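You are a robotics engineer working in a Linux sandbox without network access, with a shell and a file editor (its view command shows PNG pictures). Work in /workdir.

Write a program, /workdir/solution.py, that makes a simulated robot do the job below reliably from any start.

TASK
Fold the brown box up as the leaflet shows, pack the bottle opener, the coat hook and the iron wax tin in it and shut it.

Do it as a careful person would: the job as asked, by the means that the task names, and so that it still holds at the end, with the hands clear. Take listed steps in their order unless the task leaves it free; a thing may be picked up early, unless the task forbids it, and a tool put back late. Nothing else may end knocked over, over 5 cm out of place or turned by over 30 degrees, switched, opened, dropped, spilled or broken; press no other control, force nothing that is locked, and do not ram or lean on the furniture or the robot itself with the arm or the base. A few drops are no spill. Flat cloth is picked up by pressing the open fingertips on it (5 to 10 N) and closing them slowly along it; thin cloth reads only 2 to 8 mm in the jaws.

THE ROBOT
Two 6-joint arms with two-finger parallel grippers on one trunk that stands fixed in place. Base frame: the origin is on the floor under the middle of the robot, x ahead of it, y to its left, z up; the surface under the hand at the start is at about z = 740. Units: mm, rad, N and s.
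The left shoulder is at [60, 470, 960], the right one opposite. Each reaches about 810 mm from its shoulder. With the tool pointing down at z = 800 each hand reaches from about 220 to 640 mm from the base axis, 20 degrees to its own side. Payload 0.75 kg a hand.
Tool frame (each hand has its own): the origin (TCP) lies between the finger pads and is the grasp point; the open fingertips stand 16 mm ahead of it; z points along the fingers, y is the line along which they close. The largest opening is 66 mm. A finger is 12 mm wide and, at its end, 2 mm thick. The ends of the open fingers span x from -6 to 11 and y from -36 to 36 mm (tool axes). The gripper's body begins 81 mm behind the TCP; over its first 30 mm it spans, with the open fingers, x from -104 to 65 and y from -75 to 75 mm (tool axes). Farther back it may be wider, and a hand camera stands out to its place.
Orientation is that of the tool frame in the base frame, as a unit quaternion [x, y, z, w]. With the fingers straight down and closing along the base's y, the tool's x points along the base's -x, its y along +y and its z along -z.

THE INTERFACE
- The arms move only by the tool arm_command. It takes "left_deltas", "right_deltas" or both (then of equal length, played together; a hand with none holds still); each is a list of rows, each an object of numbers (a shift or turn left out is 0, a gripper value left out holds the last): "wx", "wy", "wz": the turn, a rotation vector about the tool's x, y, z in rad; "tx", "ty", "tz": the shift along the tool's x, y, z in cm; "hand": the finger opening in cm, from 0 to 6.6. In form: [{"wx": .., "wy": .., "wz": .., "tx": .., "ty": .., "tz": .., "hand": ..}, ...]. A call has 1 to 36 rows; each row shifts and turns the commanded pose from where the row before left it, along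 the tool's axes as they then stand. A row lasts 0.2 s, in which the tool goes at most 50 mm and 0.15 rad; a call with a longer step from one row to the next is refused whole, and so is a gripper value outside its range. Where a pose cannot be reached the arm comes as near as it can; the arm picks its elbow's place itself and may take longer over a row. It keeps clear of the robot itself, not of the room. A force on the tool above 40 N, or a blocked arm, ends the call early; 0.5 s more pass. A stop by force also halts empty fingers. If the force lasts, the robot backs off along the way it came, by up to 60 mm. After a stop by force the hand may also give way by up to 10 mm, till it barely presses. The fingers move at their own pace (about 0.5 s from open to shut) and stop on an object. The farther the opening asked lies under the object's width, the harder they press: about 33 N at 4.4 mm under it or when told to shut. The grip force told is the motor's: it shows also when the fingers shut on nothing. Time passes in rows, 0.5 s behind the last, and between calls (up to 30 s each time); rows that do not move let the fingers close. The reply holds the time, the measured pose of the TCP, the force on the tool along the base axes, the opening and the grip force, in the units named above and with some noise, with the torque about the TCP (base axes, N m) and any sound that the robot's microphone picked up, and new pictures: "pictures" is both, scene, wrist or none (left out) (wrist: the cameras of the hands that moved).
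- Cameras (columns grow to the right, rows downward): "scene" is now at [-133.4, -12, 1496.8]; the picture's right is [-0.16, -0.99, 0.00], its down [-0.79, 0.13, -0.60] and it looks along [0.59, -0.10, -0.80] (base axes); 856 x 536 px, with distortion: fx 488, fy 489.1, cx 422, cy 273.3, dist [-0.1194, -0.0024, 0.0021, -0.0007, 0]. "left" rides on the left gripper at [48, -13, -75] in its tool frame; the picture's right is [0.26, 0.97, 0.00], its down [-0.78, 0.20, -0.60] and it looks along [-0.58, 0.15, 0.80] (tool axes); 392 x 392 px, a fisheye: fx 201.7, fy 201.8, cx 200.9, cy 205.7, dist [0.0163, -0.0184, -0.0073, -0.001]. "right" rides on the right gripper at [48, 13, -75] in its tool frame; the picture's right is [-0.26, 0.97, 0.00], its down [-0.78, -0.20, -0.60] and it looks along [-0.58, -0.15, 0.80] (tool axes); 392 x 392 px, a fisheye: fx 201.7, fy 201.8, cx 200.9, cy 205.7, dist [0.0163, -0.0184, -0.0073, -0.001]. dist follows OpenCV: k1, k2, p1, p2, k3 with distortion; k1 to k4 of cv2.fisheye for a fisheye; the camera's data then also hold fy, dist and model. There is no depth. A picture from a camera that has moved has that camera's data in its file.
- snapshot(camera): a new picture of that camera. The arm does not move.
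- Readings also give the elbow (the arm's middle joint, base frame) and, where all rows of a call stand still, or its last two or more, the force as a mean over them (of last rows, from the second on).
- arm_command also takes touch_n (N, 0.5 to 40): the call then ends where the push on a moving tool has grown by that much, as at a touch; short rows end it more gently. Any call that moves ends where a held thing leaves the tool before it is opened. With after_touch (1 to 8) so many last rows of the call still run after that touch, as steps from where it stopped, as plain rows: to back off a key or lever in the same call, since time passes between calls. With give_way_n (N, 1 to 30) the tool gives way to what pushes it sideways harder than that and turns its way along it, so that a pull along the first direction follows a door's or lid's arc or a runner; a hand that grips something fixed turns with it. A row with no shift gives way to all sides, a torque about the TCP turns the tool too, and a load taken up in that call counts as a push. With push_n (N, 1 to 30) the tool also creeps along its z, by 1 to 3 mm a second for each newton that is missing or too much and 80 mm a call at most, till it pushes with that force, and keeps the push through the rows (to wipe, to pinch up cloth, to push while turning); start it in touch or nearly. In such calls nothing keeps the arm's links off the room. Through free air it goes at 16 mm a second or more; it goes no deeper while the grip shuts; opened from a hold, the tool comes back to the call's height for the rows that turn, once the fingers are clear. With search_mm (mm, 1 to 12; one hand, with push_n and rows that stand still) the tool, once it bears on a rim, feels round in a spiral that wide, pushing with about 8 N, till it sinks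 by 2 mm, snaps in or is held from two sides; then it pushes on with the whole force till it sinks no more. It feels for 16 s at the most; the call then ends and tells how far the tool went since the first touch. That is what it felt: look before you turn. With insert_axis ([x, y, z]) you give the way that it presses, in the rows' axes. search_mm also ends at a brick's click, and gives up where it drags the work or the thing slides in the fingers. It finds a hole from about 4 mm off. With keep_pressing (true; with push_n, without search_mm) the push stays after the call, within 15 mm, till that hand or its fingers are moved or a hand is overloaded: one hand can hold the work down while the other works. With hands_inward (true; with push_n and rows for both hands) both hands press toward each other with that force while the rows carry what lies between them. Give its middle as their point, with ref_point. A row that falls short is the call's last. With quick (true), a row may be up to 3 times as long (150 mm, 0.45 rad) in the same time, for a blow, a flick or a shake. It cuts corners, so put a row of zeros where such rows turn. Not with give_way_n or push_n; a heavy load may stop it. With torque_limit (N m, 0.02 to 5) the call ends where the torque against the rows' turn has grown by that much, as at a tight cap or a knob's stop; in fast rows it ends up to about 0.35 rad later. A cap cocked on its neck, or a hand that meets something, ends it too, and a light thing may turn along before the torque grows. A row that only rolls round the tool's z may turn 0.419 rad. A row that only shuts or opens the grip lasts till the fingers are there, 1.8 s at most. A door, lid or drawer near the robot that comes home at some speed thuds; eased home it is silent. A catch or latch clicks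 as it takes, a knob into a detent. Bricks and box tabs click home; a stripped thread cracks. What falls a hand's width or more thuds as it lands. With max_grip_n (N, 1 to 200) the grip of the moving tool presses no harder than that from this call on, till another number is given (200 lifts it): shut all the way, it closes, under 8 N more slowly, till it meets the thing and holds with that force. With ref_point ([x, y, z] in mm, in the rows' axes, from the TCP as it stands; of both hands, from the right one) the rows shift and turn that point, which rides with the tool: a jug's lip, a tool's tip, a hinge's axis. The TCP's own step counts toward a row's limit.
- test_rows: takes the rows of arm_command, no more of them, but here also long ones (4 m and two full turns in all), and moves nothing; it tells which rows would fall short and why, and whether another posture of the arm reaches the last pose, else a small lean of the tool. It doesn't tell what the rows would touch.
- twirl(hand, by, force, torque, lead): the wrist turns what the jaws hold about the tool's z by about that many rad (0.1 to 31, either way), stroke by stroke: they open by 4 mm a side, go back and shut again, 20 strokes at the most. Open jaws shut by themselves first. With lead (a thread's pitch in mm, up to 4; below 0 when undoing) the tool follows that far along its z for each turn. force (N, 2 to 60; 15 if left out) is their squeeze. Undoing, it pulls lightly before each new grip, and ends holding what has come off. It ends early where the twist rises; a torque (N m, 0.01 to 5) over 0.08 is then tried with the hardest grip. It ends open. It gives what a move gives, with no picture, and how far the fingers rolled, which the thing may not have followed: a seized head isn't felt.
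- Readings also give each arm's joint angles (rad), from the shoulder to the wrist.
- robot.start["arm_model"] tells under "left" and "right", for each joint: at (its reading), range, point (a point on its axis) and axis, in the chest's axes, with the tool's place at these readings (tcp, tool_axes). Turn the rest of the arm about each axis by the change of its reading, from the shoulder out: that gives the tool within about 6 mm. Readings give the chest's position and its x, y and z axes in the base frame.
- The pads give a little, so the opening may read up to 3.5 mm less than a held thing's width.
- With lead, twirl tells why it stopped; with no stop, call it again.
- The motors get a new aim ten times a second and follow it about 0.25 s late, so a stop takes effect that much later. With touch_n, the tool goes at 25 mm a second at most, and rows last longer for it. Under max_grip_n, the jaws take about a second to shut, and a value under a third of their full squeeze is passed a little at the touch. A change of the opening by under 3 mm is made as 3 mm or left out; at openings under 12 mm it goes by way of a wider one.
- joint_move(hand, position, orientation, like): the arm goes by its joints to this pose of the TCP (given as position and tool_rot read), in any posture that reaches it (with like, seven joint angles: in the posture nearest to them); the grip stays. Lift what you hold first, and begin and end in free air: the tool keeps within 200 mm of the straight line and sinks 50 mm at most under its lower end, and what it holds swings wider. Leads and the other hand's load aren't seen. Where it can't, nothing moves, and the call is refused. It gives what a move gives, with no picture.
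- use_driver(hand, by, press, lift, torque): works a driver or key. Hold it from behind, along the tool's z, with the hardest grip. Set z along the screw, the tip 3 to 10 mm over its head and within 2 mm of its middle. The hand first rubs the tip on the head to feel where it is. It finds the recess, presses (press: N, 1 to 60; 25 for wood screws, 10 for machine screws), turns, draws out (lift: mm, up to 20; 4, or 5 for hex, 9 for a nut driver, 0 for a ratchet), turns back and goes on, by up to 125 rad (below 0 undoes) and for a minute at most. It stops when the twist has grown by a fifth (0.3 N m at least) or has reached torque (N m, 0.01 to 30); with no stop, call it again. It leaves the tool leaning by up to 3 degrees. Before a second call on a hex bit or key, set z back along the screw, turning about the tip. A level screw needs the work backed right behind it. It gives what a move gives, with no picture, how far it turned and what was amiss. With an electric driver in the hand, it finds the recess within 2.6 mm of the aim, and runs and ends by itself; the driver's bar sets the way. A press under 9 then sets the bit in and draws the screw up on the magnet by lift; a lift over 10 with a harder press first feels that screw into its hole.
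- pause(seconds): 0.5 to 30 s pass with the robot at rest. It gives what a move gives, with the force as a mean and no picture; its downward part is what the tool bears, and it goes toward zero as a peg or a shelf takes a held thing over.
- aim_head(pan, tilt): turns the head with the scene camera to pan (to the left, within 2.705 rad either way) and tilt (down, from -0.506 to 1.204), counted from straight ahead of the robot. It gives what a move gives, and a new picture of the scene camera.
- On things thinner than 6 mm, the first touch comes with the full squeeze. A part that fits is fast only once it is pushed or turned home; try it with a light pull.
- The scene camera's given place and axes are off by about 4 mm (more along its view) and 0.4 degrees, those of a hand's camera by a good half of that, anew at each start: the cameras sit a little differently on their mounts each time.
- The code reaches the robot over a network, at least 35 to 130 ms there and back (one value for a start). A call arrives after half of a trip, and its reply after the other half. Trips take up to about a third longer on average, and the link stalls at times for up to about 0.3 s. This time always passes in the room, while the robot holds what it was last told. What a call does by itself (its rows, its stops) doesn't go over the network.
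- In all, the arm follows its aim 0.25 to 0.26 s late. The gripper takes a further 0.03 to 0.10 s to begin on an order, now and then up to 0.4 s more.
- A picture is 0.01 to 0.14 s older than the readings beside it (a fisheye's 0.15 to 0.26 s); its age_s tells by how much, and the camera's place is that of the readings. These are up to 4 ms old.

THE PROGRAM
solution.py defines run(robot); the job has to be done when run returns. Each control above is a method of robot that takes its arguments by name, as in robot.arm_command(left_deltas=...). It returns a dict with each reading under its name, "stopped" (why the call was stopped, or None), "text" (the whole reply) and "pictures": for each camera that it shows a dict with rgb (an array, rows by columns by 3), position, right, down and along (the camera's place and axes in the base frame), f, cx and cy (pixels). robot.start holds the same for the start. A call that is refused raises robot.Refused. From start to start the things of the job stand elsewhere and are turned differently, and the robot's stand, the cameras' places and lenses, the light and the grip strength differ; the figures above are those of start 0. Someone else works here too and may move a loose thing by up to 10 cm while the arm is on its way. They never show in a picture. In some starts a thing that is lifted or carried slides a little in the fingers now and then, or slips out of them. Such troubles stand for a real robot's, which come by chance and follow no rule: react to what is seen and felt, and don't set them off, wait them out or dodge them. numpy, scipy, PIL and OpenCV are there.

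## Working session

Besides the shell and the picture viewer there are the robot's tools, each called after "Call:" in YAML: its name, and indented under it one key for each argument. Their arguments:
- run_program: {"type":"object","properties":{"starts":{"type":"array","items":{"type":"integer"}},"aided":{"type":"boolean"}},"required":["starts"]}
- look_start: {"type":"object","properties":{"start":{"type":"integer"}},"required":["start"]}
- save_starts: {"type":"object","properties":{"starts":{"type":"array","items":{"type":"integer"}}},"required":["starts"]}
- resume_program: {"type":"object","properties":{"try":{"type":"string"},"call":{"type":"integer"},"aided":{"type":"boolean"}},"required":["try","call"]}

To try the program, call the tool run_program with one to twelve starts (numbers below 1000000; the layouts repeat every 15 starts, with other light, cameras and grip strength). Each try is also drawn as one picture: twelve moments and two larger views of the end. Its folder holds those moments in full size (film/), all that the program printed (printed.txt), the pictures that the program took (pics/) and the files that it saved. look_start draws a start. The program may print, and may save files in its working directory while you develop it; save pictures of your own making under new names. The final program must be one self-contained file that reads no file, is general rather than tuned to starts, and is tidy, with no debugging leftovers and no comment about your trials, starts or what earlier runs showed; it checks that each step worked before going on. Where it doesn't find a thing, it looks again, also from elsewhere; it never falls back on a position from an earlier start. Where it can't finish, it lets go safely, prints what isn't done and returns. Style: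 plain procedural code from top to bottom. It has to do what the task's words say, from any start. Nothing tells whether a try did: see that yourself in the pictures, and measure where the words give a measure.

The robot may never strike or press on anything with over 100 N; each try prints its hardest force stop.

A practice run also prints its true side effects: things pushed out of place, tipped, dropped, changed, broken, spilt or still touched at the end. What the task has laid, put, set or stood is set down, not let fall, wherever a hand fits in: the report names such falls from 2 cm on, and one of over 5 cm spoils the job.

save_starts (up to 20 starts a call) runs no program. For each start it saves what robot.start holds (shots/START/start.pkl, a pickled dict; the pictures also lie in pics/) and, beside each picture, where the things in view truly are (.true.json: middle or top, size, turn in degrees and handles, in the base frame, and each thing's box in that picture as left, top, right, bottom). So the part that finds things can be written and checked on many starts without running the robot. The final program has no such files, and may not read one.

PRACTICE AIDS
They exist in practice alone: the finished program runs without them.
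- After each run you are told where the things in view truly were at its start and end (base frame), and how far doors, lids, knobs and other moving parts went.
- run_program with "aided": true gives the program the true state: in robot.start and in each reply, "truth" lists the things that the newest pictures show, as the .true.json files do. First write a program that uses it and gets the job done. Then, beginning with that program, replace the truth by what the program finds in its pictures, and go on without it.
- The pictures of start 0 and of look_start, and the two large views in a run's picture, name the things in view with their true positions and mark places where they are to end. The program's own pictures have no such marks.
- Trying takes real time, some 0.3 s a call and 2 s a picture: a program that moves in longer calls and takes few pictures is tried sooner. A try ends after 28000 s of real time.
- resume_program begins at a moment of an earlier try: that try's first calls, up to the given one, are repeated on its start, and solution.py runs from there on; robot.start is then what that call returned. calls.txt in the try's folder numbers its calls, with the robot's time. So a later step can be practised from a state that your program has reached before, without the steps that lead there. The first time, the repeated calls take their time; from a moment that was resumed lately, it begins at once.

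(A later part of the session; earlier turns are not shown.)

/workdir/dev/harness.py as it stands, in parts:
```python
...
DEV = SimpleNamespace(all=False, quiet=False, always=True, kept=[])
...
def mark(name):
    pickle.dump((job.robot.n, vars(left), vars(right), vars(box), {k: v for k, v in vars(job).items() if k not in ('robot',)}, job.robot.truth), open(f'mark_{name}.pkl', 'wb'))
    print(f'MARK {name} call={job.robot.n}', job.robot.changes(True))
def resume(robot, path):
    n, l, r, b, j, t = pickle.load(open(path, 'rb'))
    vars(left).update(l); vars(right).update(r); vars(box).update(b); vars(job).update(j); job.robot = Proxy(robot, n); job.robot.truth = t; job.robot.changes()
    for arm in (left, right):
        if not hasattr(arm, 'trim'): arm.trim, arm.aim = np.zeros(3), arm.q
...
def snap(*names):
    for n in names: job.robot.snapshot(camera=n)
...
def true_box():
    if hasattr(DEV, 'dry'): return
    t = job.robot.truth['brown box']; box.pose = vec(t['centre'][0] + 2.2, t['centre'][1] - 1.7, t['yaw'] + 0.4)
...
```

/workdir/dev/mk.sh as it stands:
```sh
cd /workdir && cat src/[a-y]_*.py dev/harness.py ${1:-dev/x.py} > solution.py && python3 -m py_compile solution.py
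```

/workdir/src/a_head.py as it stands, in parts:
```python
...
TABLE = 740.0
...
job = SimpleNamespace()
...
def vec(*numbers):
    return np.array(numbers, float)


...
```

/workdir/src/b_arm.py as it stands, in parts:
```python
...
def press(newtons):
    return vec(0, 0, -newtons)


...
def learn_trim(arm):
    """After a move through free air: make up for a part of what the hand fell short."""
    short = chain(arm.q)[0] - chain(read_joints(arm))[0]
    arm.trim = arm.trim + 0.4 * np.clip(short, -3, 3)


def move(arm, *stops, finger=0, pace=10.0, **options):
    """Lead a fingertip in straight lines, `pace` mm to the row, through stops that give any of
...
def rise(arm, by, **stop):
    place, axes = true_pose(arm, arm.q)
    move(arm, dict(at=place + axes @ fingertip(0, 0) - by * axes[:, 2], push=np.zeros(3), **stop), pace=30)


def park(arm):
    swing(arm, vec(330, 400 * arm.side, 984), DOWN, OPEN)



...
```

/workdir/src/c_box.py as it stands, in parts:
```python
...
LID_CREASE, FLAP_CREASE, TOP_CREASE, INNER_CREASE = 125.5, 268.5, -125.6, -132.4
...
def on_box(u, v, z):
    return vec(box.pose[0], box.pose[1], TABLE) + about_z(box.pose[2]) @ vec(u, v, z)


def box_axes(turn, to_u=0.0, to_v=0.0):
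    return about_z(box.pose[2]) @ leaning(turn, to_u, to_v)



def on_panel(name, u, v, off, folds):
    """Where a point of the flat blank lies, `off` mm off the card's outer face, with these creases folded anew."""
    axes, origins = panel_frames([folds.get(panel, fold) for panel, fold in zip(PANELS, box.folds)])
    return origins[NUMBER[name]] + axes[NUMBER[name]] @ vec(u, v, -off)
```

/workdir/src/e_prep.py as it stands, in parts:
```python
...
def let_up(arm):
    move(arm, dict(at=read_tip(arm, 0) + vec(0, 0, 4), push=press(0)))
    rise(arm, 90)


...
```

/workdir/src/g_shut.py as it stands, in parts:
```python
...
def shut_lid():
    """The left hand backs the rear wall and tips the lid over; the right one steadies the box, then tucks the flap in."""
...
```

```bash
cd /workdir && cat src/g_shut.py src/h_pack.py; cat dev/harness.py; cat dev/x.py; cat dev/kept.py
```

```text
def raise_lid():
    """Take the lid by its flap and lift it till the back wall stands."""
    def grip(lift):
        folds = dict(back=0.72 * lift, lid=0.28 * lift, flap=min(fold_of("flap"), 138 - lift))
        return dict(at=on_panel("flap", 0, FLAP_CREASE + 18, -CARD / 2, folds), push=vec(0, 0, lift / 50),
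                    axes=box_axes(0, 0, 90 - lift - folds["flap"]) @ about_y(-12))

    hold_down(right, 0, 18, -90, 36, 15)
    begin, way = grip(0), [grip(lift) for lift in range(10, 101, 10)]
    swing(left, begin["at"] - 70 * begin["axes"][:, 2], begin["axes"], 30.0)
    move(left, begin, pace=20)
    learn_trim(left)
    move(left, dict(gap=0.0), max_grip_n=15)
    move(left, *way, pace=12)
    job.reply = job.robot.pause(seconds=6)
    dev("held")
    move(left, *way[:3:-1], pace=12)
    move(left, dict(gap=30.0, push=press(0)))
    rise(left, 70)
    park(left)
    let_up(right)
    box.folds[NUMBER["back"]], box.folds[NUMBER["flap"]] = 45, 72


def shut_lid():
    """The left hand backs the rear wall and tips the lid over; the right one steadies the box, then tucks the flap in."""
    forward = about_z(box.pose[2]) @ vec(0, -1, 0)
    reach_in(right, on_box(0, -HALF_WIDTH - 6, 38), box_axes(-90, 0, -40), 50.0, 0, (0, -12, 0))
    swing(left, on_box(0, 280, 170), box_axes(0, 0, 70), OPEN, 1)
    move(left, dict(at=on_box(0, 270, 35)), dict(at=on_box(0, 220, 35)), finger=1, pace=25)
    learn_trim(left)
    heel = on_box(0, HALF_WIDTH + 2, 35)
    for v in (160, 120, 100):
        move(left, dict(at=on_box(0, v, 35)), finger=1, pace=8)
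    move(left, dict(at=heel, push=2.5 * forward), finger=1, pace=8)
    for roll in (62, 54, 46, 38):
        move(left, dict(at=heel, axes=box_axes(0, 0, roll), push=1.5 * forward + press(1.5)), finger=1, pace=4)
    snap("scene", "right")
    move(left, dict(push=press(1.5)), finger=1)
    move(right, dict(at=on_box(0, -105, 41)), dict(at=on_box(0, -105, 88)), pace=15)
    learn_trim(right)
    snap("scene", "right")
    for v, height, force in ((-80, 88, 0), (-70, 88, 1), (-61, 88, 2.5), (-62, 75, 2.5), (-64.5, 60, 2.5)):
        move(right, dict(at=on_box(0, v, height), push=-force * forward), pace=4)
    snap("scene", "right")
    move(left, dict(at=heel, axes=box_axes(0, 0, 24)), finger=1, pace=4)
    move(right, dict(at=on_box(0, -95, 64), push=press(0)))
    move(left, dict(at=heel, axes=box_axes(0, 0, 14), push=press(5)), finger=1, pace=4)
    move(left, dict(at=heel + vec(0, 0, 6) - 10 * forward, push=press(0)), finger=1)
    rise(left, 90)
    park(left)
    rise(right, 60)
    hold_down(right, 0, -50, -90, 10, 8, height=52)
    let_up(right)
    park(right)


# ---------------------------------------------------------------- packing

def arc(a, b, radius, begin, end):
    return [(a + radius * np.cos(t), b + radius * np.sin(t)) for t in np.radians(np.linspace(begin, end, 13))]


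# Seen from above, each thing is a few strokes (points, width). It is gripped at a point across a width, and has
# its place (u, v, turn) in the box.
THINGS = {
    "bottle opener": SimpleNamespace(strokes=[([(-51, 0), (14, 0)], 16), (arc(38.5, 0, 15.5, 0, 360), 9)],
                                     grip=(3, 0), width=13, place=(-46, 4, 90)),
    "coat hook": SimpleNamespace(strokes=[([(51, 21), *arc(-33, 2, 19, 90, 270), (-19, -17), (-19, -22)], 9)],
                                 grip=(-4, 21), width=5, place=(31, 4, -90)),
    "iron wax tin": SimpleNamespace(strokes=[([(0, 0), (0, 0)], 52)], grip=(0, 0), width=48, place=(3, -18, 90)),
}
BESIDE_BOX = (170, 780, -450, 120)


def thing_shape(name, turn, step, size, wider=0):
    shape = np.zeros((2 * size + 1, 2 * size + 1), np.uint8)
    for points, width in THINGS[name].strokes:
        cells = np.array(points, float) @ about_z(turn)[:2, :2].T / step + size
        cv2.polylines(shape, [np.round(16 * cells[:, ::-1]).astype(np.int32, order="C")], False, 255,
                      int((width + wider) / step), cv2.LINE_AA, 4)
    return shape.astype(np.float32) / 255


def clear_of_fingers(view):
    """The part of a hand's picture that its open fingers and the lens's rim leave free."""
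    clear = (view.bright > 5).astype(np.uint8)
    if view.arm:
        place, axes = true_pose(view.arm, view.q)
        for finger in (-1, 1):
            corners = [(2 + x * (7 + 0.33 * depth), finger * y, 18 - depth)
                       for depth in (0, 30, 60, 85) for x in (-1, 1) for y in (31 + 0.1 * depth, 38 + 0.45 * depth)]
            cv2.fillConvexPoly(clear, cv2.convexHull(project(view, place + np.array(corners) @ axes.T).astype(np.int32)), 0)
    return clear


def find_things(view, names, area):
    """Lay the things' shapes on what differs in colour from the table: for each, how well it fits and its pose."""
    step, size = 1.5, 48
    (tone, places), (bright, _), (clear, _) = (from_above(view, image, step, TABLE + 9, area)
                                               for image in (view.tone, view.bright, clear_of_fingers(view)))
    clear = clear > 0.9
    tone += 0.07 * np.clip(2 - 2 * bright / np.percentile(bright[clear], 70), 0, 1)
    likeness = np.where(clear, np.clip((tone - np.percentile(tone[clear], 30) - 0.035) / 0.05, 0, 1), 0.3).astype(np.float32)
    likeness = cv2.copyMakeBorder(likeness, size, size, size, size, cv2.BORDER_REPLICATE)
    found = {}
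    for name in sorted(names, key=lambda name: -THINGS[name].width):
        def match(turn):
            shape = thing_shape(name, turn, step, size)
            margin = thing_shape(name, turn, step, size, 24) - thing_shape(name, turn, step, size, 8)
            score = cv2.matchTemplate(likeness, shape / shape.sum() - margin / margin.sum(), cv2.TM_CCORR)
            return score.max(), turn, np.unravel_index(score.argmax(), score.shape)

        turn = max(map(match, range(0, 360, 8)))[1]
        score, turn, (row, column) = max(map(match, np.arange(turn - 6, turn + 7, 1.5)))
        found[name] = score, vec(*places[row, column][:2], turn)
        if score > 0.5:
            likeness[row:row + 2 * size + 1, column:column + 2 * size + 1] *= 1 - thing_shape(name, turn, step, size, 10)
    DEV.like = likeness
    return found


def on_thing(name, pose, height):
    """The place at which a thing with this pose is gripped."""
    return vec(*pose[:2], TABLE + height) + about_z(pose[2]) @ vec(*THINGS[name].grip, 0)


def can_grip(at, axes):
    """Whether the right hand reaches this place and the air above it, with its body off the robot's stand."""
    body = at + np.array([(-115, 0, -111), (70, 0, -86), (0, 75, -92), (0, -75, -92)]) @ axes.T
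    return (np.all((body[:, 0] > 185) | (body[:, 2] > 860)) and
            all(joints_for(right, at + vec(3, 3, height) - axes @ fingertip(0, 0), axes) is not None for height in (0, 80)))


def grip_turns(name, pose):
    """The turns of the hand at which it can take the thing, the least first."""
    turns = range(0, 360, 45) if name == "iron wax tin" else (pose[2], pose[2] + 180)
    return sorted(turns, key=lambda turn: abs((turn + 225) % 360 - 180))


def any_grip(name, pose):
    """The hand's axes for taking a thing where it lies, leaning toward the shoulder as little as will do."""
    at = on_thing(name, pose, 3)
    back = (shoulder(right) - at)[:2] / np.linalg.norm((shoulder(right) - at)[:2])
    for lean in range(0, 50, 3):
        for turn in grip_turns(name, pose):
            if can_grip(at, leaning(turn, *(lean * back))):
                return leaning(turn, *(lean * back))
    raise Trouble(f"the {name} lies out of reach")


def way_into_box(name, pose):
    """The hand's axes and place for taking the thing, and for setting it down in the box, or None."""
    u, v, turn = THINGS[name].place
    goal = vec(*on_box(u, v, 0)[:2], box.pose[2] + turn)
    for lean in range(0, 22, 3):
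        for end in (box_axes(-90, 0, -lean), box_axes(90, 0, -lean)):
            for begin_turn in range(0, 360, 30) if name == "iron wax tin" else [pose[2]]:
                way = on_thing(name, pose, 3), about_z(begin_turn - goal[2]) @ end, on_thing(name, goal, CARD + 3), end
                if can_grip(*way[:2]) and can_grip(*way[2:]):
                    return way
    return None


def way_nearer(name, pose, others):
    """The same for setting it down on a free spot of the table that is easy to reach."""
    axes = any_grip(name, pose)
    spots = [vec(x, y, pose[2]) for x in range(330, 460, 30) for y in range(-380, -170, 30)]
    spots = [spot for spot in spots if can_grip(on_thing(name, spot, 3), axes)]
    if not spots:
        raise Trouble(f"there is no spot to which the {name} can be moved")
    spot = max(spots, key=lambda spot: min([170] + [np.linalg.norm(spot[:2] - other[:2]) for other in others]) - abs(spot[1] + 240) / 20)
    return on_thing(name, pose, 3), axes, on_thing(name, spot, 3), axes


def look_down(at, axes):
    swing(right, at, axes, OPEN)
    job.reply = job.robot.pause(seconds=0.5)
    return make_view(job.robot.snapshot(camera="right")["pictures"]["right"], right)


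def seek(name, names):
    """Find a thing on the table, from the head or else from the hand, and make sure of it from right above."""
    for lookout in (None, (330, -190, 180), (480, -230, 0), (330, -330, 150), (400, -120, -70)):
        if lookout:
            view = look_down(vec(*lookout[:2], TABLE + 200), leaning(lookout[2]))
        else:
            park(right)
            view = look()[0]
        found = find_things(view, names, BESIDE_BOX)
        dev("found", *(f"{n[:4]} {s:.2f} {p}" for n, (s, p) in found.items()))
        score, pose = found[name]
        for _ in range(3):
            if score < 0.55:
                break
            way, before = way_into_box(name, pose), pose
            view = look_down(on_thing(name, pose, 80), way[1] if way else any_grip(name, pose))
            score, pose = find_things(view, names, (pose[0] - 150, pose[0] + 150, pose[1] - 150, pose[1] + 150))[name]
            dev("close", f"{score:.2f}", pose)
            keep("close", view)
            if score > 0.62 and np.linalg.norm(pose[:2] - before[:2]) < 25:
                return pose, [other for key, (fits, other) in found.items() if key != name and fits > 0.55]
    raise Trouble(f"the {name} is not to be seen")


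def carry_thing(arm, name, begin, begin_axes, end, end_axes):
    """Take a thing and set it down; gives whether it was still in the fingers then."""
    width = THINGS[name].width
    gap = min(width + 24, OPEN)

    def holds():
        return width - 5 < read_gap(arm) < width + 5 and read_gap(arm) > 1.2

    begin = begin + vec(0, 0, tip_drop(begin_axes) + gap / 2 * abs(begin_axes[2, 1]))
    end = end + vec(0, 0, tip_drop(end_axes) + gap / 2 * abs(end_axes[2, 1]))
    swing(arm, begin + vec(0, 0, 70), begin_axes, gap)
    move(arm, dict(at=begin + vec(0, 0, 26)), pace=20)
    learn_trim(arm)
    move(arm, dict(at=begin), pace=7)
    if read_tip(arm, 0)[2] < begin[2] + 6:
        move(arm, dict(gap=0.0), pace=OPEN, max_grip_n=30)
        job.reply = job.robot.pause(seconds=1)
        dev("gripped", read_gap(arm))
    for at, axes in ((begin + vec(0, 0, 72), begin_axes), (end + vec(0, 0, 68), end_axes)):
        if holds():
            swing(arm, at, axes)
    if holds():
        keep("carried", look(arm))
        move(arm, dict(at=end + vec(0, 0, 8)), pace=12)
        move(arm, dict(at=end, push=press(3)), pace=3)
        dev("set", read_gap(arm), read_tip(arm, 0) - end)
    done = holds()
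    move(arm, dict(gap=min(read_gap(arm) + 14, OPEN)), pace=OPEN)
    job.reply = job.robot.pause(seconds=0.5)
    rise(arm, 75)
    return done


def pack(name, names):
    """Put one of the things that still lie on the table into the box."""
    for _ in range(8):
        pose, others = seek(name, names)
        way = way_into_box(name, pose)
        if attempt(carry_thing, right, name, *(way or way_nearer(name, pose, others))) and way:
            keep("packed", [look_down(way[2] + vec(0, 0, 75), way[3])] + look())
            return
    raise Trouble(f"the {name} is not packed")

# ---------------------------------------------------------------- DEV
import pickle, copy, traceback
np.set_printoptions(precision=1, suppress=True, linewidth=220)
SHORT = {'left side': 'near', 'right side': 'far', 'left front ear': 'nfe', 'left back ear': 'nbe', 'right front ear': 'ffe', 'right back ear': 'fbe',
         'front wall': 'front', 'wall top': 'top', 'inner wall': 'inner', 'back wall': 'back', 'lid': 'lid', 'left lid wing': 'nw', 'right lid wing': 'fw', 'lid flap': 'flap'}
class Proxy:
    def __init__(s, robot, n): s.r = robot; s.n = n; s.start = robot.start; s.Refused = robot.Refused; s.truth = {}; s.shown = {}; s.loud = True
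    def __getattr__(s, name):
        def call(**kw):
            r = getattr(s.r, name)(**kw); s.n += 1
            T = r.get('truth', []); T = T['things'] if isinstance(T, dict) else T
            for t in T: s.truth[t['name']] = t
            if name == 'joint_move' and DEV.all: print(f' {s.n} joint_move', r['left_contact_force'], r['left_position'], r['right_position'], [l for l in r['text'].split('\n') if not l.startswith(('left_', 'right_', 'time', 'chest', 'head', 'left joints', 'right joints', 'stops so far'))])
            if name == 'arm_command' and r['stopped']: print(f' {s.n} stop', r['left_contact_force'], r['left_position'], r['right_position'])
            if name == 'arm_command' and DEV.always and not DEV.quiet:
                arm = left if 'left_deltas' in kw else right; old = job.reply; job.reply = r
                a, b = true_pose(arm, arm.q), true_pose(arm, read_joints(arm)); job.reply = old
                tip = lambda P: P[0] + P[1] @ fingertip(0, 0)
                B = about_z(box.pose[2]).T if hasattr(box, 'pose') else np.eye(3); o = on_box(0, 0, 0) if hasattr(box, 'pose') else 0
                extra = [l for l in r['text'].split('\n') if not l.startswith(('left_', 'right_', 'time', 'chest', 'head', 'left joints', 'right joints', 'stops so far'))]
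                f = lambda x: ' '.join('%.0f' % y for y in x); g = lambda x: ' '.join('%.1f' % y for y in x)
                ch = s.changes()
                if ch or extra or DEV.all: print(f" {s.n}{arm.name[0]} [{f(B @ (tip(a) - o))}] e[{f(B @ (tip(b) - tip(a)))}] F{r[arm.name + '_contact_force'][2]:.0f} g{r[arm.name + '_finger_gap']:.1f}/{r[arm.name + '_gripper_force']:.0f}", ch, *extra)
            return r
        return call
    def changes(s, every=False):
        out = []
        for n, t in sorted(s.truth.items()):
            if n == 'brown box': k, v, x = 'box', np.array([*t['centre'], t['yaw'], t['tilt']]), f"{t['centre'][0]:.0f},{t['centre'][1]:.0f},{t['centre'][2] - 741:.0f}/{t['yaw']:.0f}/{t['tilt']}"
            elif n[10:] in SHORT: k, v, x = SHORT[n[10:]], np.array([t['now']]), '%.1f' % t['now']
            else: continue
            if np.abs(v - s.shown.get(k, 0)).max() > 0.7 or every and np.abs(v).max() > 0.7: out.append(f'{k}={x}'); s.shown[k] = v
        return ' '.join(out)
DEV = SimpleNamespace(all=False, quiet=False, always=True, kept=[])
def dev(*a):
    ch = job.robot.changes()
    if a != ('held',) or ch: print(f'#{job.robot.n}', *a, ch)
def keep(name, data):
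    def slim(x):
        if isinstance(x, SimpleNamespace) and hasattr(x, 'tone'):
            return SimpleNamespace(**{k: (v.astype(np.uint8) if k == 'rgb' else v.name if k == 'arm' and v else v) for k, v in vars(x).items() if k not in ('tone', 'bright', 'card', 'table')})
        if isinstance(x, (list, tuple)): return [slim(y) for y in x]
        return x
    pickle.dump(dict(data=slim(data), left=left.error, right=right.error, scene=job.scene_error, truth=job.robot.truth), open(f'{job.robot.n:04d}_{name}.pkl', 'wb'))
def mark(name):
    pickle.dump((job.robot.n, vars(left), vars(right), vars(box), {k: v for k, v in vars(job).items() if k not in ('robot',)}, job.robot.truth), open(f'mark_{name}.pkl', 'wb'))
    print(f'MARK {name} call={job.robot.n}', job.robot.changes(True))
def resume(robot, path):
    n, l, r, b, j, t = pickle.load(open(path, 'rb'))
    vars(left).update(l); vars(right).update(r); vars(box).update(b); vars(job).update(j); job.robot = Proxy(robot, n); job.robot.truth = t; job.robot.changes()
    for arm in (left, right):
        if not hasattr(arm, 'trim'): arm.trim, arm.aim = np.zeros(3), arm.q
def begin(robot):
    job.robot, job.reply, job.scene_error, box.folds = Proxy(robot, 0), robot.start, np.zeros(6), np.zeros(len(PANELS))
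    for arm in (left, right):
        arm.error = np.zeros(len(ERROR_SPREAD))
def snap(*names):
    for n in names: job.robot.snapshot(camera=n)
def T(n):
    long = {v: k for k, v in SHORT.items()}
    return job.robot.truth['brown box ' + long[n]]['now']
def true_box():
    if hasattr(DEV, 'dry'): return
    t = job.robot.truth['brown box']; box.pose = vec(t['centre'][0] + 2.2, t['centre'][1] - 1.7, t['yaw'] + 0.4)
def true_fold(*names):
    if hasattr(DEV, 'dry'): return
    for n in names: box.folds[NUMBER[{'nw': 'near wing', 'fw': 'far wing'}.get(n, n)]] = T(n)
def run(robot):
    resume(robot, '/workdir/runs/052_start0/mark_raised.pkl')
    carry_box(345, 40); relocate(left); park(left)
    names = list(THINGS)
    while names:
        pack(names[0], names); names.pop(0)
        dev(*(f"{n[:4]} {job.robot.truth[n]['centre']} {job.robot.truth[n]['yaw']}" for n in THINGS))
    park(right); relocate(); mark('packed')
"""Load kept views for offline work."""
import sys, pickle, types, numpy as np, cv2
S = types.ModuleType('S'); exec(compile(open('/workdir/solution.py').read(), 'solution.py', 'exec'), S.__dict__)
def revive(x):
    if isinstance(x, types.SimpleNamespace) and hasattr(x, 'rgb'):
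        S.job.reply = None; arm = getattr(S, x.arm) if x.arm else None
        old = S.read_joints; S.read_joints = lambda a: x.q
        blur = cv2.GaussianBlur; cv2.GaussianBlur = lambda im, *a: im
        v = S.make_view(dict(rgb=x.rgb, position=x.place, right=x.axes[:, 0], down=x.axes[:, 1], along=x.axes[:, 2], f=x.focal[0], fy=x.focal[1], cx=x.middle[0], cy=x.middle[1], dist=x.lens), arm)
        S.read_joints = old; cv2.GaussianBlur = blur
        return v
    if isinstance(x, (list, tuple)): return [revive(y) for y in x]
    return x
def load(path):
    d = pickle.load(open(path, 'rb')); S.left.error, S.right.error, S.job.scene_error = d['left'], d['right'], d['scene']
    return revive(d['data']), d['truth']
```

```bash
cd /workdir; cat dev/dry.py; nproc; free -g
```

```text
"""Dry run of solution.py: kinematics and clearances only.  python3 dev/dry.py [-v]"""
import sys, runpy, pickle, numpy as np
from scipy.spatial import cKDTree
from scipy.spatial.transform import Rotation
import types
S = types.ModuleType('S'); exec(compile(open('/workdir/solution.py').read(), 'solution.py', 'exec'), S.__dict__)
def brick(x, y, z, step=8):
    g = [np.linspace(a, b, max(2, int((b - a) / step) + 1)) for a, b in (x, y, z)]
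    P = np.stack(np.meshgrid(*g, indexing='ij'), -1).reshape(-1, 3)
    return P[np.any((P == P.min(0)) | (P == P.max(0)), 1)]
def hand_points(arm, gap):
    parts = {}
    for f in (-1, 1):
        pts = []
        for z in np.linspace(16, -76, 24):
            d = 16 - z; w = min(5.5 + d * 0.33, 28); c = 2.5 * max(0, 1 - d / 68)
            for x in np.linspace(c - w, c + w, 2 + int(w / 3)):
                for y in np.linspace(0.114 * d, min(2 + 0.424 * d, 34), 2 + int(d / 20)):
                    pts.append((x, f * (gap / 2 + y), z))
        parts['finger%+d' % f] = np.array(pts)
    parts['rail'] = brick((-22, 22), (-75, 75), (-103, -76))
    parts['d405'] = np.vstack([brick((-115, -55), (-23, 23), (-140, -95)), brick((-60, -20), (-20, 20), (-125, -100))])
    parts['eye'] = brick((48, 70), (-13 * arm.side - 11, -13 * arm.side + 11), (-92, -70))
    parts['wrist'] = brick((-28, 28), (-28, 28), (-215, -103), 14)
    return parts
def world(arm, q, gap):
    p, R = S.true_pose(arm, q)
    out = {k: p + v @ R.T for k, v in hand_points(arm, gap).items()}
    _, _, J, _ = S.chain(q); J = J + S.shoulder(arm)
    ring = brick((-25, 25), (-25, 25), (-25, 25), 25)
    out['forearm'] = np.vstack([J[2] + t * (J[3] - J[2]) + ring for t in np.linspace(0, 1, 8)])
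    return out
def panel_clear(P, skip=()):
    import cv2
    axes, org = S.panel_frames(S.box.folds); best = {}
    for i, (name, (*_, outline)) in enumerate(S.PANELS.items()):
        L = (P - org[i]) @ axes[i]; o = np.array(outline)
        d = np.linalg.norm(np.maximum(0, np.maximum(np.r_[o.min(0), 0] - L, L - np.r_[o.max(0), 3])), axis=1)
        best[name] = d.min()
    return best
class Refused(Exception): pass
class Fake:
    Refused = Refused; start = {}
    def __init__(s): s.pose = {}; s.gap = {}; s.q = {}; s.n = 0
    def reply(s):
        r = dict(time=0, stopped=None, text='', pictures={})
        for arm in (S.left, S.right):
            p, R = S.told_pose(arm, arm.q)
            r.update({arm.name + '_position': p, arm.name + '_tool_rot': Rotation.from_matrix(R).as_quat(), arm.name + '_finger_gap': arm.gap,
                      arm.name + '_contact_force': np.zeros(3), arm.name + '_ft_torque': np.zeros(3), arm.name + '_gripper_force': 10.0})
        return r
    def __getattr__(s, name): return lambda **k: s.reply()
FAKE = Fake(); LOG = []
old_rows_to, old_send = S.rows_to, S.send
def rows_to(arm, q, *a):
    LOG.append((arm, q)); return old_rows_to(arm, q, *a)
def send(arm, rows, **o):
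    worst = {}
    def note(k, d):
        worst[k] = min(worst.get(k, 1e9), d)
    for a, q in LOG[::-2]:
        other = S.right if a is S.left else S.left
        W, O = world(a, q, a.gap), world(other, other.q, other.gap)
        tree = cKDTree(np.vstack(list(O.values()))); names = np.concatenate([[k] * len(v) for k, v in O.items()])
        for k, P in W.items():
            d, i = tree.query(P); j = d.argmin()
            if d[j] < 30: note(f'{k}~other.{names[i[j]]}', d[j])
            d = np.linalg.norm(np.maximum(0, P[:, [0, 2]] - [168, 833]), axis=1).min()
            if d < 25 and k != 'forearm': note(f'{k}~stand', d)
            if not k.startswith('finger'):
                if P[:, 2].min() - 740 < 20: note(f'{k}~table', P[:, 2].min() - 740)
                for n, d in panel_clear(P).items():
                    if d < 10: note(f'{k}~{n}', d)
    LOG.clear(); S.job.reply = FAKE.reply(); FAKE.n += 1
    if worst:
        import traceback
        fr = [f for f in traceback.extract_stack() if f.filename == 'solution.py' and f.name not in ('move', 'swing', 'rise')][-1]
        msg = f'{arm.name} {fr.name}:{fr.lineno} ' + ' '.join(f'{k}={v:.0f}' for k, v in sorted(worst.items(), key=lambda x: x[1])[:4])
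        if msg != getattr(send, 'last', ''): print(msg)
        send.last = msg
    return True
S.rows_to, S.send = rows_to, send
def relocate(*a, folds=(), **k):
    for n in folds:
        f = S.box.folds[S.NUMBER[n]]; S.box.folds[S.NUMBER[n]] = 8 if f < 4 else 30 if f < 20 else 82 if f < 60 else 99
S.relocate = relocate
S.look = lambda *a, **k: []
S.dev = S.keep = S.mark = S.snap = lambda *a, **k: None
S.DEV.dry = True
if __name__ == '__main__':
    try: S.run(FAKE); print('dry ok', FAKE.n, 'calls')
    except S.Trouble as e:
        import traceback
        print('TROUBLE', e, [f'{f.name}:{f.lineno}' for f in traceback.extract_tb(e.__traceback__)][1:-1])
2
               total        used        free      shared  buff/cache   available
Mem:               3           0           3           0           0           3
Swap:              0           0           0
```

```bash
cd /workdir && cat > dev/x.py <<'EOF'
def run(robot):
    resume(robot, '/workdir/runs/054_start0/mark_packed.pkl')
    DEV.all = True
    true_box()
    shut_lid()
    snap('scene'); mark('shut')
EOF
sh dev/mk.sh && python3 dev/dry.py
```

```text
left shut_lid:841 rail~flap=1 eye~lid=2 rail~lid=3 eye~flap=6
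left shut_lid:841 rail~lid=0 rail~flap=0 d405~lid=0 d405~far wing=0
left shut_lid:841 rail~lid=0 d405~lid=0 d405~flap=0 d405~far wing=0
left shut_lid:842 rail~lid=0 d405~lid=0 d405~far wing=0 wrist~lid=0
left shut_lid:844 rail~lid=0 d405~lid=0 d405~far wing=0 wrist~lid=0
left shut_lid:844 rail~lid=0 d405~far wing=0 wrist~lid=2 wrist~flap=3
left shut_lid:844 rail~lid=0 d405~far wing=1 wrist~flap=2
left shut_lid:844 rail~lid=0 d405~far wing=9
left shut_lid:846 rail~lid=1
left shut_lid:853 rail~lid=6
dry ok 33 calls
```

Call:
resume_program:
  try: "054_start0"
  call: 811
  aided: true

```text
start 0: the program ran to its end; ended at 1523 s after 40 calls; force stops 0; side effects: none; picture: runs/055_start0/film.png
truly, at the start (base frame, mm): brown box middle [433.0, 10.0, 741.0], turned -1.0 degrees; bottle opener middle [263.0, -197.0, 748.0], turned 95.0 degrees; brown box inside top [433.0, 11.0, 743.0], turned -1.0 degrees; coat hook middle [492.0, -203.0, 749.0], turned 150.0 degrees; iron wax tin middle [345.0, -226.0, 749.0], turned 75.0 degrees; brown box left side middle [317.0, 11.0, 741.0], turned to 0.0 degrees (shut 90.0, open 0.0); brown box left front ear middle [316.0, -92.0, 741.0], turned to -0.0 degrees (shut 90.0, open 0.0); brown box left back ear middle [318.0, 111.0, 741.0], turned to 0.0 degrees (shut 90.0, open 0.0); brown box front wall middle [432.0, -92.0, 741.0], turned to -0.0 degrees (shut 90.0, open 0.0); brown box back wall middle [434.0, 111.0, 741.0], turned to -0.0 degrees (shut 90.0, open 0.0); brown box wall top middle [431.0, -120.0, 741.0], turned to -0.0 degrees (shut 90.0, open 0.0); brown box inner wall middle [431.0, -147.0, 741.0], turned to -0.0 degrees (shut 90.0, open 0.0); brown box right side middle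 [549.0, 8.0, 741.0], turned to 0.0 degrees (shut 90.0, open 0.0); brown box left lid wing middle [329.0, 211.0, 741.0], turned to 0.0 degrees (shut 90.0, open 0.0); brown box right front ear middle [548.0, -94.0, 741.0], turned to -0.0 degrees (shut 90.0, open 0.0); brown box lid middle [435.0, 207.0, 741.0], turned to 0.0 degrees (shut 90.0, open 0.0)
truly, at the end (base frame, mm): brown box middle [346.0, 31.0, 741.0], turned 0.0 degrees; bottle opener middle [299.0, 31.0, 751.0], turned 90.0 degrees; brown box inside top [346.0, 33.0, 743.0], turned 0.0 degrees; coat hook middle [373.0, 34.0, 752.0], turned -89.0 degrees; iron wax tin middle [346.0, 11.0, 752.0], turned 166.0 degrees; brown box lid flap middle [346.0, 117.0, 929.0], turned to 68.4 degrees (shut 90.0, open 0.0); brown box lid middle [346.0, 138.0, 851.0], turned to 41.3 degrees (shut 90.0, open 0.0); brown box left lid wing middle [259.0, 118.0, 853.0], turned to 91.2 degrees (shut 90.0, open 0.0); brown box right lid wing middle [430.0, 120.0, 853.0], turned to 99.9 degrees (shut 90.0, open 0.0); brown box back wall middle [346.0, 123.0, 760.0], turned to 49.9 degrees (shut 90.0, open 0.0); brown box left back ear middle [281.0, 104.0, 766.0], turned to 89.3 degrees (shut 90.0, open 0.0); brown box right back ear middle [410.0, 105.0, 767.0], turned to 89.2 degrees (shut 90.0, open 0.0); brown box wall top middle [347.0, -43.0, 791.0], turned to 82.6 degrees (shut 90.0, open 0.0); scrap tray middle [377.0, -730.0, 752.0], turned -90.0 degrees; brown box front wall middle [347.0, -46.0, 766.0], turned to 89.5 degrees (shut 90.0, open 0.0); brown box left front ear middle [284.0, -43.0, 767.0], turned to 89.6 degrees (shut 90.0, open 0.0)
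truly, parts that move: brown box left side turns from 90 (shut) to 0 (open) degrees: 0 at the start, 0 to 89 on the way, 88.9 at the end; brown box left front ear turns from 90 (shut) to 0 (open) degrees: -0 at the start, -0 to 89.6 on the way, 89.6 at the end; brown box left back ear turns from 90 (shut) to 0 (open) degrees: 0 at the start, 0 to 90.1 on the way, 89.3 at the end; brown box front wall turns from 90 (shut) to 0 (open) degrees: -0 at the start, -0 to 89.5 on the way, 89.5 at the end; brown box back wall turns from 90 (shut) to 0 (open) degrees: -0 at the start, -0 to 90.5 on the way, 49.9 at the end; brown box wall top turns from 90 (shut) to 0 (open) degrees: -0 at the start, -0 to 82.6 on the way, 82.6 at the end; brown box inner wall turns from 90 (shut) to 0 (open) degrees: -0 at the start, -0 to 96.6 on the way, 96.5 at the end; brown box right side turns from 90 (shut) to 0 (open) degrees: 0 at the start, 0 to 88.8 on the way, 88.8 at the end
 812r [-0 -95 123] e[-0 -0 -0] F1 g50.1/0 
 813r [0 -95 46] e[0 1 1] F2 g50.1/0 
 814r [0 -83 38] e[-1 0 -0] F3 g50.1/0 
 815l [0 269 201] e[1 -0 -1] F2 g66.1/0 
 816l [-0 209 66] e[-0 -1 -0] F3 g66.1/0 back=40.5
 817l [0 149 66] e[-0 0 0] F2 g66.1/0 back=58.4 lid=1.2
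 818l [-0 109 66] e[0 0 1] F2 g65.8/0 back=77.7 lid=3.1
 819l [0 89 66] e[1 1 0] F3 g65.8/0 back=88.6 lid=4.0
 820l [0 67 66] e[1 -1 3] F4 g66.1/0 box=342,41,0/0/0 back=90.5 lid=23.9
 821l [-0 63 64] e[1 -0 1] F-1 g66.1/0 lid=33.9
 822l [-0 59 62] e[1 1 1] F-2 g65.8/0 lid=43.4
 823l [0 56 59] e[1 1 0] F-2 g65.8/0 lid=54.1
 824l [-0 53 55] e[1 0 1] F-2 g65.8/0 lid=63.1
 827l [-0 53 55] e[2 0 1] F-1 g66.1/0 
 828r [0 -105 88] e[-0 -1 -1] F-3 g50.1/0 
 831r [-0 -80 88] e[-1 -0 -0] F2 g50.1/0 
 832r [0 -70 88] e[-3 1 -0] F2 g50.1/0 lid=62.4 flap=87.0
 833r [-0 -61 88] e[-3 2 1] F2 g50.1/0 flap=108.3
 834r [0 -62 75] e[-3 4 3] F2 g50.1/0 flap=113.3
 835r [-0 -64 60] e[-5 5 3] F2 g50.1/0 flap=102.4
 838l [-0 48 48] e[6 -4 13] F16 g66.1/0 box=346,31,0/0/0 lid=65.5 flap=108.0
 839r [-0 -95 64] e[-4 -0 -5] F-5 g49.8/0 box=346,30,0/0/0 back=88.8 lid=71.5 flap=71.8
 840l [-0 47 43] e[7 -4 16] F21 g65.8/0 box=347,30,0/0/0 back=90.5 lid=73.0 flap=61.5
 841l [0 57 49] e[5 -5 9] F2 g66.1/0 box=346,31,0/0/0 back=85.9 lid=78.0 flap=57.3
 842l [-0 78 136] e[1 0 -1] F-3 g66.1/0 back=65.2 lid=49.4 flap=68.3
 843l [-12 360 244] e[0 -1 0] F2 g66.1/0 back=49.9 lid=41.3
 844r [0 -134 110] e[-1 1 -0] F-2 g50.1/0 
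 845r [-0 -50 143] e[-2 -0 -0] F1 g3.4/0 
 846r [0 -50 65] e[-1 0 1] F2 g3.4/0 
 847r [0 -50 53] e[-4 -6 -12] F2 g3.4/0 
 848r [-4 -56 45] e[-1 1 0] F-2 g3.4/0 
 849r [-4 -72 133] e[-1 1 -0] F-2 g3.4/0 
 850r [-17 -440 244] e[0 0 -2] F1 g66.1/0 
MARK shut call=851 box=346,31,0/0/0 back=49.9 front=89.5 inner=96.5 nbe=89.3 nfe=89.6 nw=91.2 near=88.9 lid=41.3 flap=68.4 fbe=89.2 ffe=89.6 fw=99.9 far=88.8 top=82.6
```

```bash
cd /workdir && ls runs/055_start0/pics runs/055_start0/film; cat dev/mont.py
```

```text
runs/055_start0/film:
00_1290s.png
01_1358s.png
02_1358s.png
03_1432s.png
04_1466s.png
05_1491s.png
06_1491s.png
07_1494s.png
08_1501s.png
09_1523s.png
10_1523s.png
11_1523s.png

runs/055_start0/pics:
884_scene.json
884_scene.png
898_scene.json
898_scene.png
899_right.json
899_right.png
902_scene.json
902_scene.png
903_right.json
903_right.png
909_scene.json
909_scene.png
910_right.json
910_right.png
924_scene.json
924_scene.png
import sys,glob,os
from PIL import Image, ImageDraw
# usage: mont.py out cols scale files...   (hand pictures are turned upright)
out,cols,sc=sys.argv[1],int(sys.argv[2]),float(sys.argv[3])
ims=[]
for f in sys.argv[4:]:
    crop=None
    if ':' in f:
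        f,c=f.split(':'); crop=tuple(map(int,c.split(',')))
    im=Image.open(f).convert('RGB')
    if crop: im=im.crop(crop)
    if f.endswith(('left.png','right.png')): im=im.rotate(180)
    im=im.resize((int(im.width*sc),int(im.height*sc)),Image.LANCZOS)
    ImageDraw.Draw(im).text((3,3),os.path.basename(f)[:-4],fill=(255,255,0))
    ims.append(im)
w=max(i.width for i in ims);h=max(i.height for i in ims)
W=Image.new('RGB',(w*cols,h*((len(ims)+cols-1)//cols)))
for j,im in enumerate(ims): W.paste(im,((j%cols)*w,(j//cols)*h))
W.save(out)
```

```bash
cd /workdir/runs/055_start0/pics && python3 /workdir/dev/mont.py /tmp/m.png 3 1.3 898_scene.png:200,150,592,536 902_scene.png:200,150,592,536 909_scene.png:200,150,592,536 899_right.png 903_right.png 910_right.png
```

```text
(no output)
```

View /tmp/m.png

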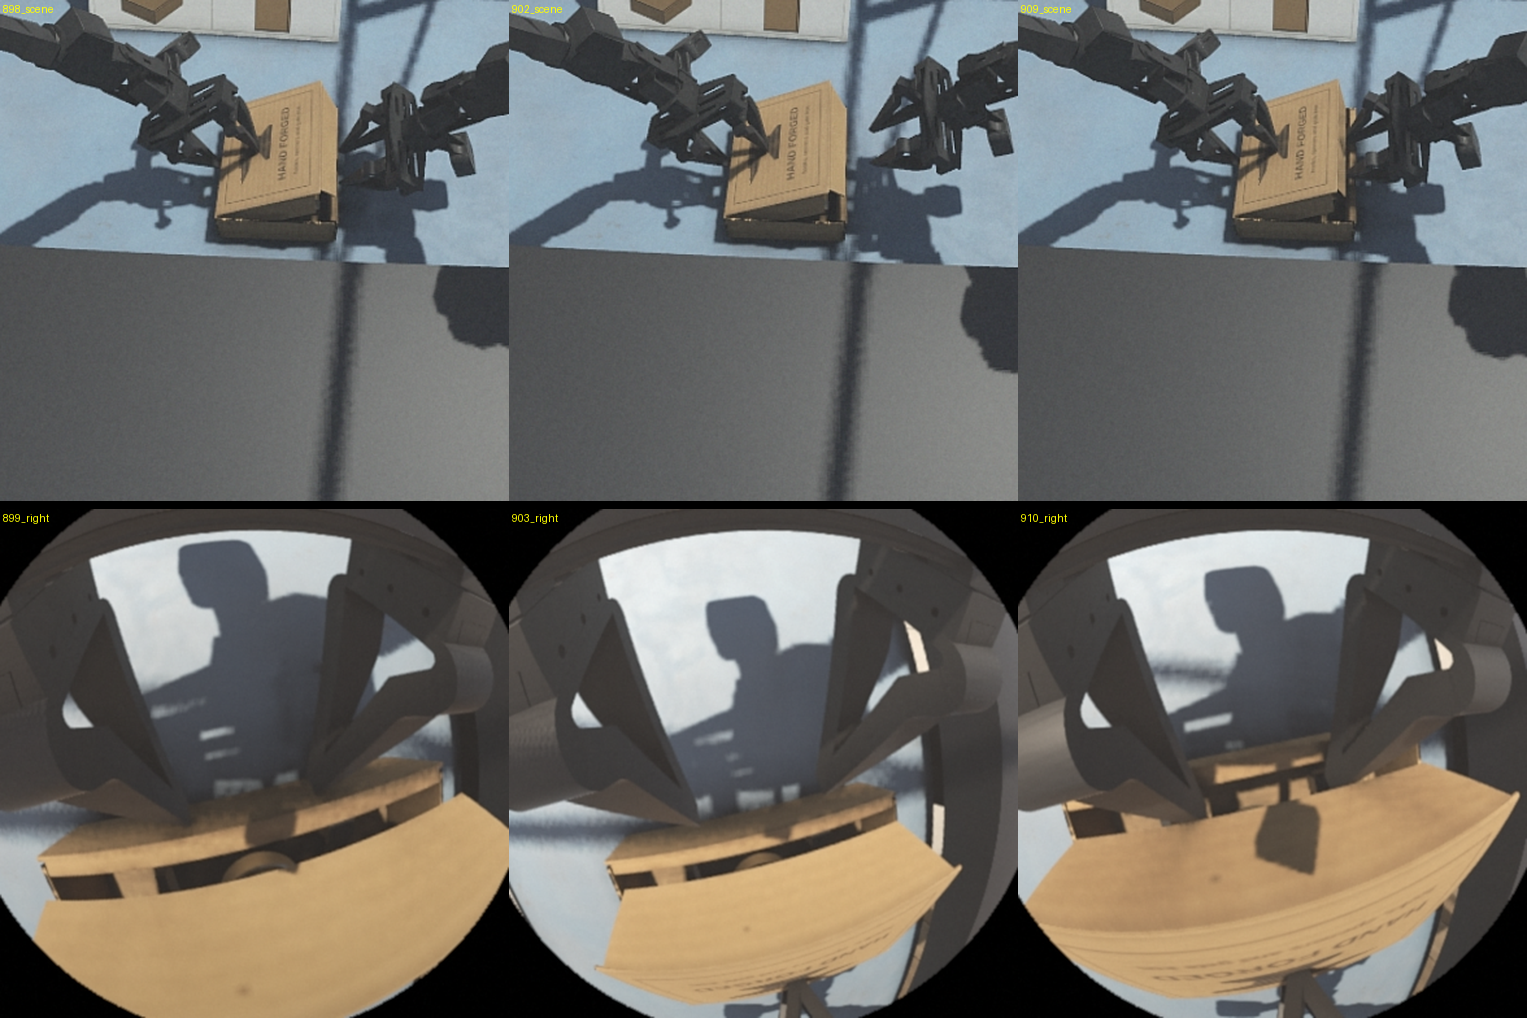

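```bash
cd /workdir && python3 - <<'EOF'
s=open('src/g_shut.py').read()
i=s.index('    snap("scene", "right")\n    move(left, dict(push=press(1.5))')
s=s[:i]+'''    move(left, dict(push=press(1.5)), finger=1)
    move(right, dict(at=on_box(0, -105, 41)), dict(at=on_box(0, -105, 88)), pace=15)
    learn_trim(right)
    for lid in range(63, 82, 3):
        at = on_panel("flap", 0, FLAP_CREASE + 20, 4.2, dict(back=90, lid=lid, flap=100)) - vec(0, 0, 3.5)
        move(right, dict(at=vec(*at[:2], max(at[2], TABLE + 58)), push=-forward), pace=4)
        move(left, dict(at=heel, axes=box_axes(0, 0, 38 - (lid + 1.5 - 63) / 1.15)), finger=1, pace=4)
    snap("scene", "right")
    move(right, dict(at=on_box(0, -90, 62), push=press(0)), dict(at=on_box(0, -90, 95)), dict(at=on_box(0, -52, 95)), pace=15)
    move(right, dict(at=on_box(0, -52, 56)), dict(push=press(8)), pace=4)
    move(left, dict(at=heel + vec(0, 0, 8) - 10 * forward, push=press(0)), finger=1)
    rise(left, 90)
    park(left)
    job.reply = job.robot.pause(seconds=8)
    let_up(right)
    park(right)
'''
open('src/g_shut.py','w').write(s)
EOF
sed -i 's/    shut_lid()/    DEV.all = False; shut_lid(); job.robot.pause(seconds=20); dev("end")/' dev/x.py; sh dev/mk.sh && python3 dev/dry.py | grep other
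```

```text
(no output)
```

Call:
resume_program:
  try: "054_start0"
  call: 811
  aided: true

```text
start 0: the program ran to its end; ended at 1553 s after 42 calls; force stops 0; side effects: none; picture: runs/056_start0/film.png
truly, at the start (base frame, mm): brown box middle [433.0, 10.0, 741.0], turned -1.0 degrees; bottle opener middle [263.0, -197.0, 748.0], turned 95.0 degrees; brown box inside top [433.0, 11.0, 743.0], turned -1.0 degrees; coat hook middle [492.0, -203.0, 749.0], turned 150.0 degrees; iron wax tin middle [345.0, -226.0, 749.0], turned 75.0 degrees; brown box left side middle [317.0, 11.0, 741.0], turned to 0.0 degrees (shut 90.0, open 0.0); brown box left front ear middle [316.0, -92.0, 741.0], turned to -0.0 degrees (shut 90.0, open 0.0); brown box left back ear middle [318.0, 111.0, 741.0], turned to 0.0 degrees (shut 90.0, open 0.0); brown box front wall middle [432.0, -92.0, 741.0], turned to -0.0 degrees (shut 90.0, open 0.0); brown box back wall middle [434.0, 111.0, 741.0], turned to -0.0 degrees (shut 90.0, open 0.0); brown box wall top middle [431.0, -120.0, 741.0], turned to -0.0 degrees (shut 90.0, open 0.0); brown box inner wall middle [431.0, -147.0, 741.0], turned to -0.0 degrees (shut 90.0, open 0.0); brown box right side middle [549.0, 8.0, 741.0], turned to 0.0 degrees (shut 90.0, open 0.0); brown box left lid wing middle [329.0, 211.0, 741.0], turned to 0.0 degrees (shut 90.0, open 0.0); brown box right front ear middle [548.0, -94.0, 741.0], turned to -0.0 degrees (shut 90.0, open 0.0); brown box lid middle [435.0, 207.0, 741.0], turned to 0.0 degrees (shut 90.0, open 0.0)
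truly, at the end (base frame, mm): brown box middle [342.0, 40.0, 741.0], turned 0.0 degrees; bottle opener middle [294.0, 42.0, 751.0], turned 90.0 degrees; brown box inside top [342.0, 42.0, 743.0], turned 0.0 degrees; coat hook middle [368.0, 44.0, 752.0], turned -89.0 degrees; iron wax tin middle [342.0, 21.0, 752.0], turned 166.0 degrees; brown box lid middle [341.0, 130.0, 848.0], turned to 54.7 degrees (shut 90.0, open 0.0); brown box lid flap middle [341.0, 92.0, 914.0], turned to 85.9 degrees (shut 90.0, open 0.0); brown box left lid wing middle [255.0, 111.0, 847.0], turned to 91.2 degrees (shut 90.0, open 0.0); brown box right lid wing middle [425.0, 111.0, 847.0], turned to 100.0 degrees (shut 90.0, open 0.0); brown box back wall middle [341.0, 133.0, 760.0], turned to 50.2 degrees (shut 90.0, open 0.0); brown box left back ear middle [277.0, 114.0, 766.0], turned to 89.0 degrees (shut 90.0, open 0.0); brown box right back ear middle [406.0, 114.0, 766.0], turned to 88.5 degrees (shut 90.0, open 0.0); scrap tray middle [377.0, -730.0, 752.0], turned -90.0 degrees; brown box wall top middle [342.0, -33.0, 791.0], turned to 82.9 degrees (shut 90.0, open 0.0); brown box front wall middle [342.0, -37.0, 766.0], turned to 89.4 degrees (shut 90.0, open 0.0); brown box left side middle [250.0, 40.0, 766.0], turned to 89.5 degrees (shut 90.0, open 0.0)
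truly, parts that move: brown box left side turns from 90 (shut) to 0 (open) degrees: 0 at the start, 0 to 89.5 on the way, 89.5 at the end; brown box left front ear turns from 90 (shut) to 0 (open) degrees: -0 at the start, -0 to -0 on the way, -0 at the end; brown box left back ear turns from 90 (shut) to 0 (open) degrees: 0 at the start, 0 to 90.1 on the way, 89 at the end; brown box front wall turns from 90 (shut) to 0 (open) degrees: -0 at the start, -0 to 89.8 on the way, 89.4 at the end; brown box back wall turns from 90 (shut) to 0 (open) degrees: -0 at the start, -0 to 90.5 on the way, 50.2 at the end; brown box wall top turns from 90 (shut) to 0 (open) degrees: -0 at the start, -0 to 82.9 on the way, 82.9 at the end; brown box inner wall turns from 90 (shut) to 0 (open) degrees: -0 at the start, -0 to 96.5 on the way, 96.2 at the end; brown box right side turns from 90 (shut) to 0 (open) degrees: 0 at the start, 0 to 89.5 on the way, 89.5 at the end
 816l [-0 209 66] e[-1 -1 -0] F2 g66.1/0 back=40.3
 817l [0 149 66] e[-0 -0 -0] F2 g66.1/0 back=58.6 lid=1.3
 818l [-0 109 66] e[0 0 0] F2 g65.8/0 back=77.8 lid=3.0
 819l [0 89 66] e[1 1 0] F3 g65.8/0 back=88.7 lid=4.0
 820l [0 67 66] e[1 -1 3] F3 g66.1/0 box=342,41,0/0/0 back=90.5 lid=24.0
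 821l [-0 63 64] e[1 0 1] F-1 g66.1/0 lid=33.5
 822l [-0 59 62] e[1 1 1] F-3 g65.8/0 lid=43.5
 823l [0 56 59] e[1 1 -0] F-2 g65.8/0 lid=54.1
 824l [-0 53 55] e[1 0 1] F-2 g65.8/0 lid=63.2
 827r [-0 -62 94] e[0 -1 0] F2 g50.1/0 flap=95.7
 828l [-0 52 55] e[2 1 2] F-2 g66.1/0 back=89.7 lid=64.7
 829r [0 -64 87] e[-1 2 1] F2 g50.1/0 flap=99.4
 830l [-0 51 53] e[2 1 2] F2 g66.1/0 lid=67.8
 832l [-0 50 52] e[2 1 1] F3 g66.1/0 lid=70.9 flap=98.7
 833r [0 -68 72] e[-0 1 1] F1 g50.1/0 lid=71.7
 834l [-0 50 51] e[2 1 1] F3 g66.1/0 back=90.5 lid=73.6 flap=97.5
 836l [-0 49 50] e[2 2 -0] F2 g66.1/0 lid=77.4
 838l [-0 48 48] e[2 2 -0] F3 g65.8/0 lid=80.4
 840l [-0 48 47] e[2 2 -1] F3 g65.8/0 lid=84.0 flap=94.7
 844r [-0 -52 56] e[-2 -4 -6] F7 g49.6/0 lid=91.8 flap=88.5
 847l [-12 360 244] e[1 -0 1] F0 g66.1/0 box=342,40,0/0/0
 849r [-2 -56 53] e[-0 -1 0] F-3 g50.1/1 back=89.0 far=89.5
 850r [-2 -114 122] e[1 -0 -1] F-3 g50.1/0 nbe=89.0 lid=54.7 flap=85.9
 851r [-17 -440 244] e[0 -0 -1] F1 g66.1/0 back=50.2 fbe=88.5
#852 end 
MARK shut call=853 box=342,40,0/0/0 back=50.2 front=89.4 inner=96.2 nbe=89.0 nfe=89.6 nw=91.2 near=89.5 lid=54.7 flap=85.9 fbe=88.5 ffe=89.6 fw=100.0 far=89.5 top=82.9
```

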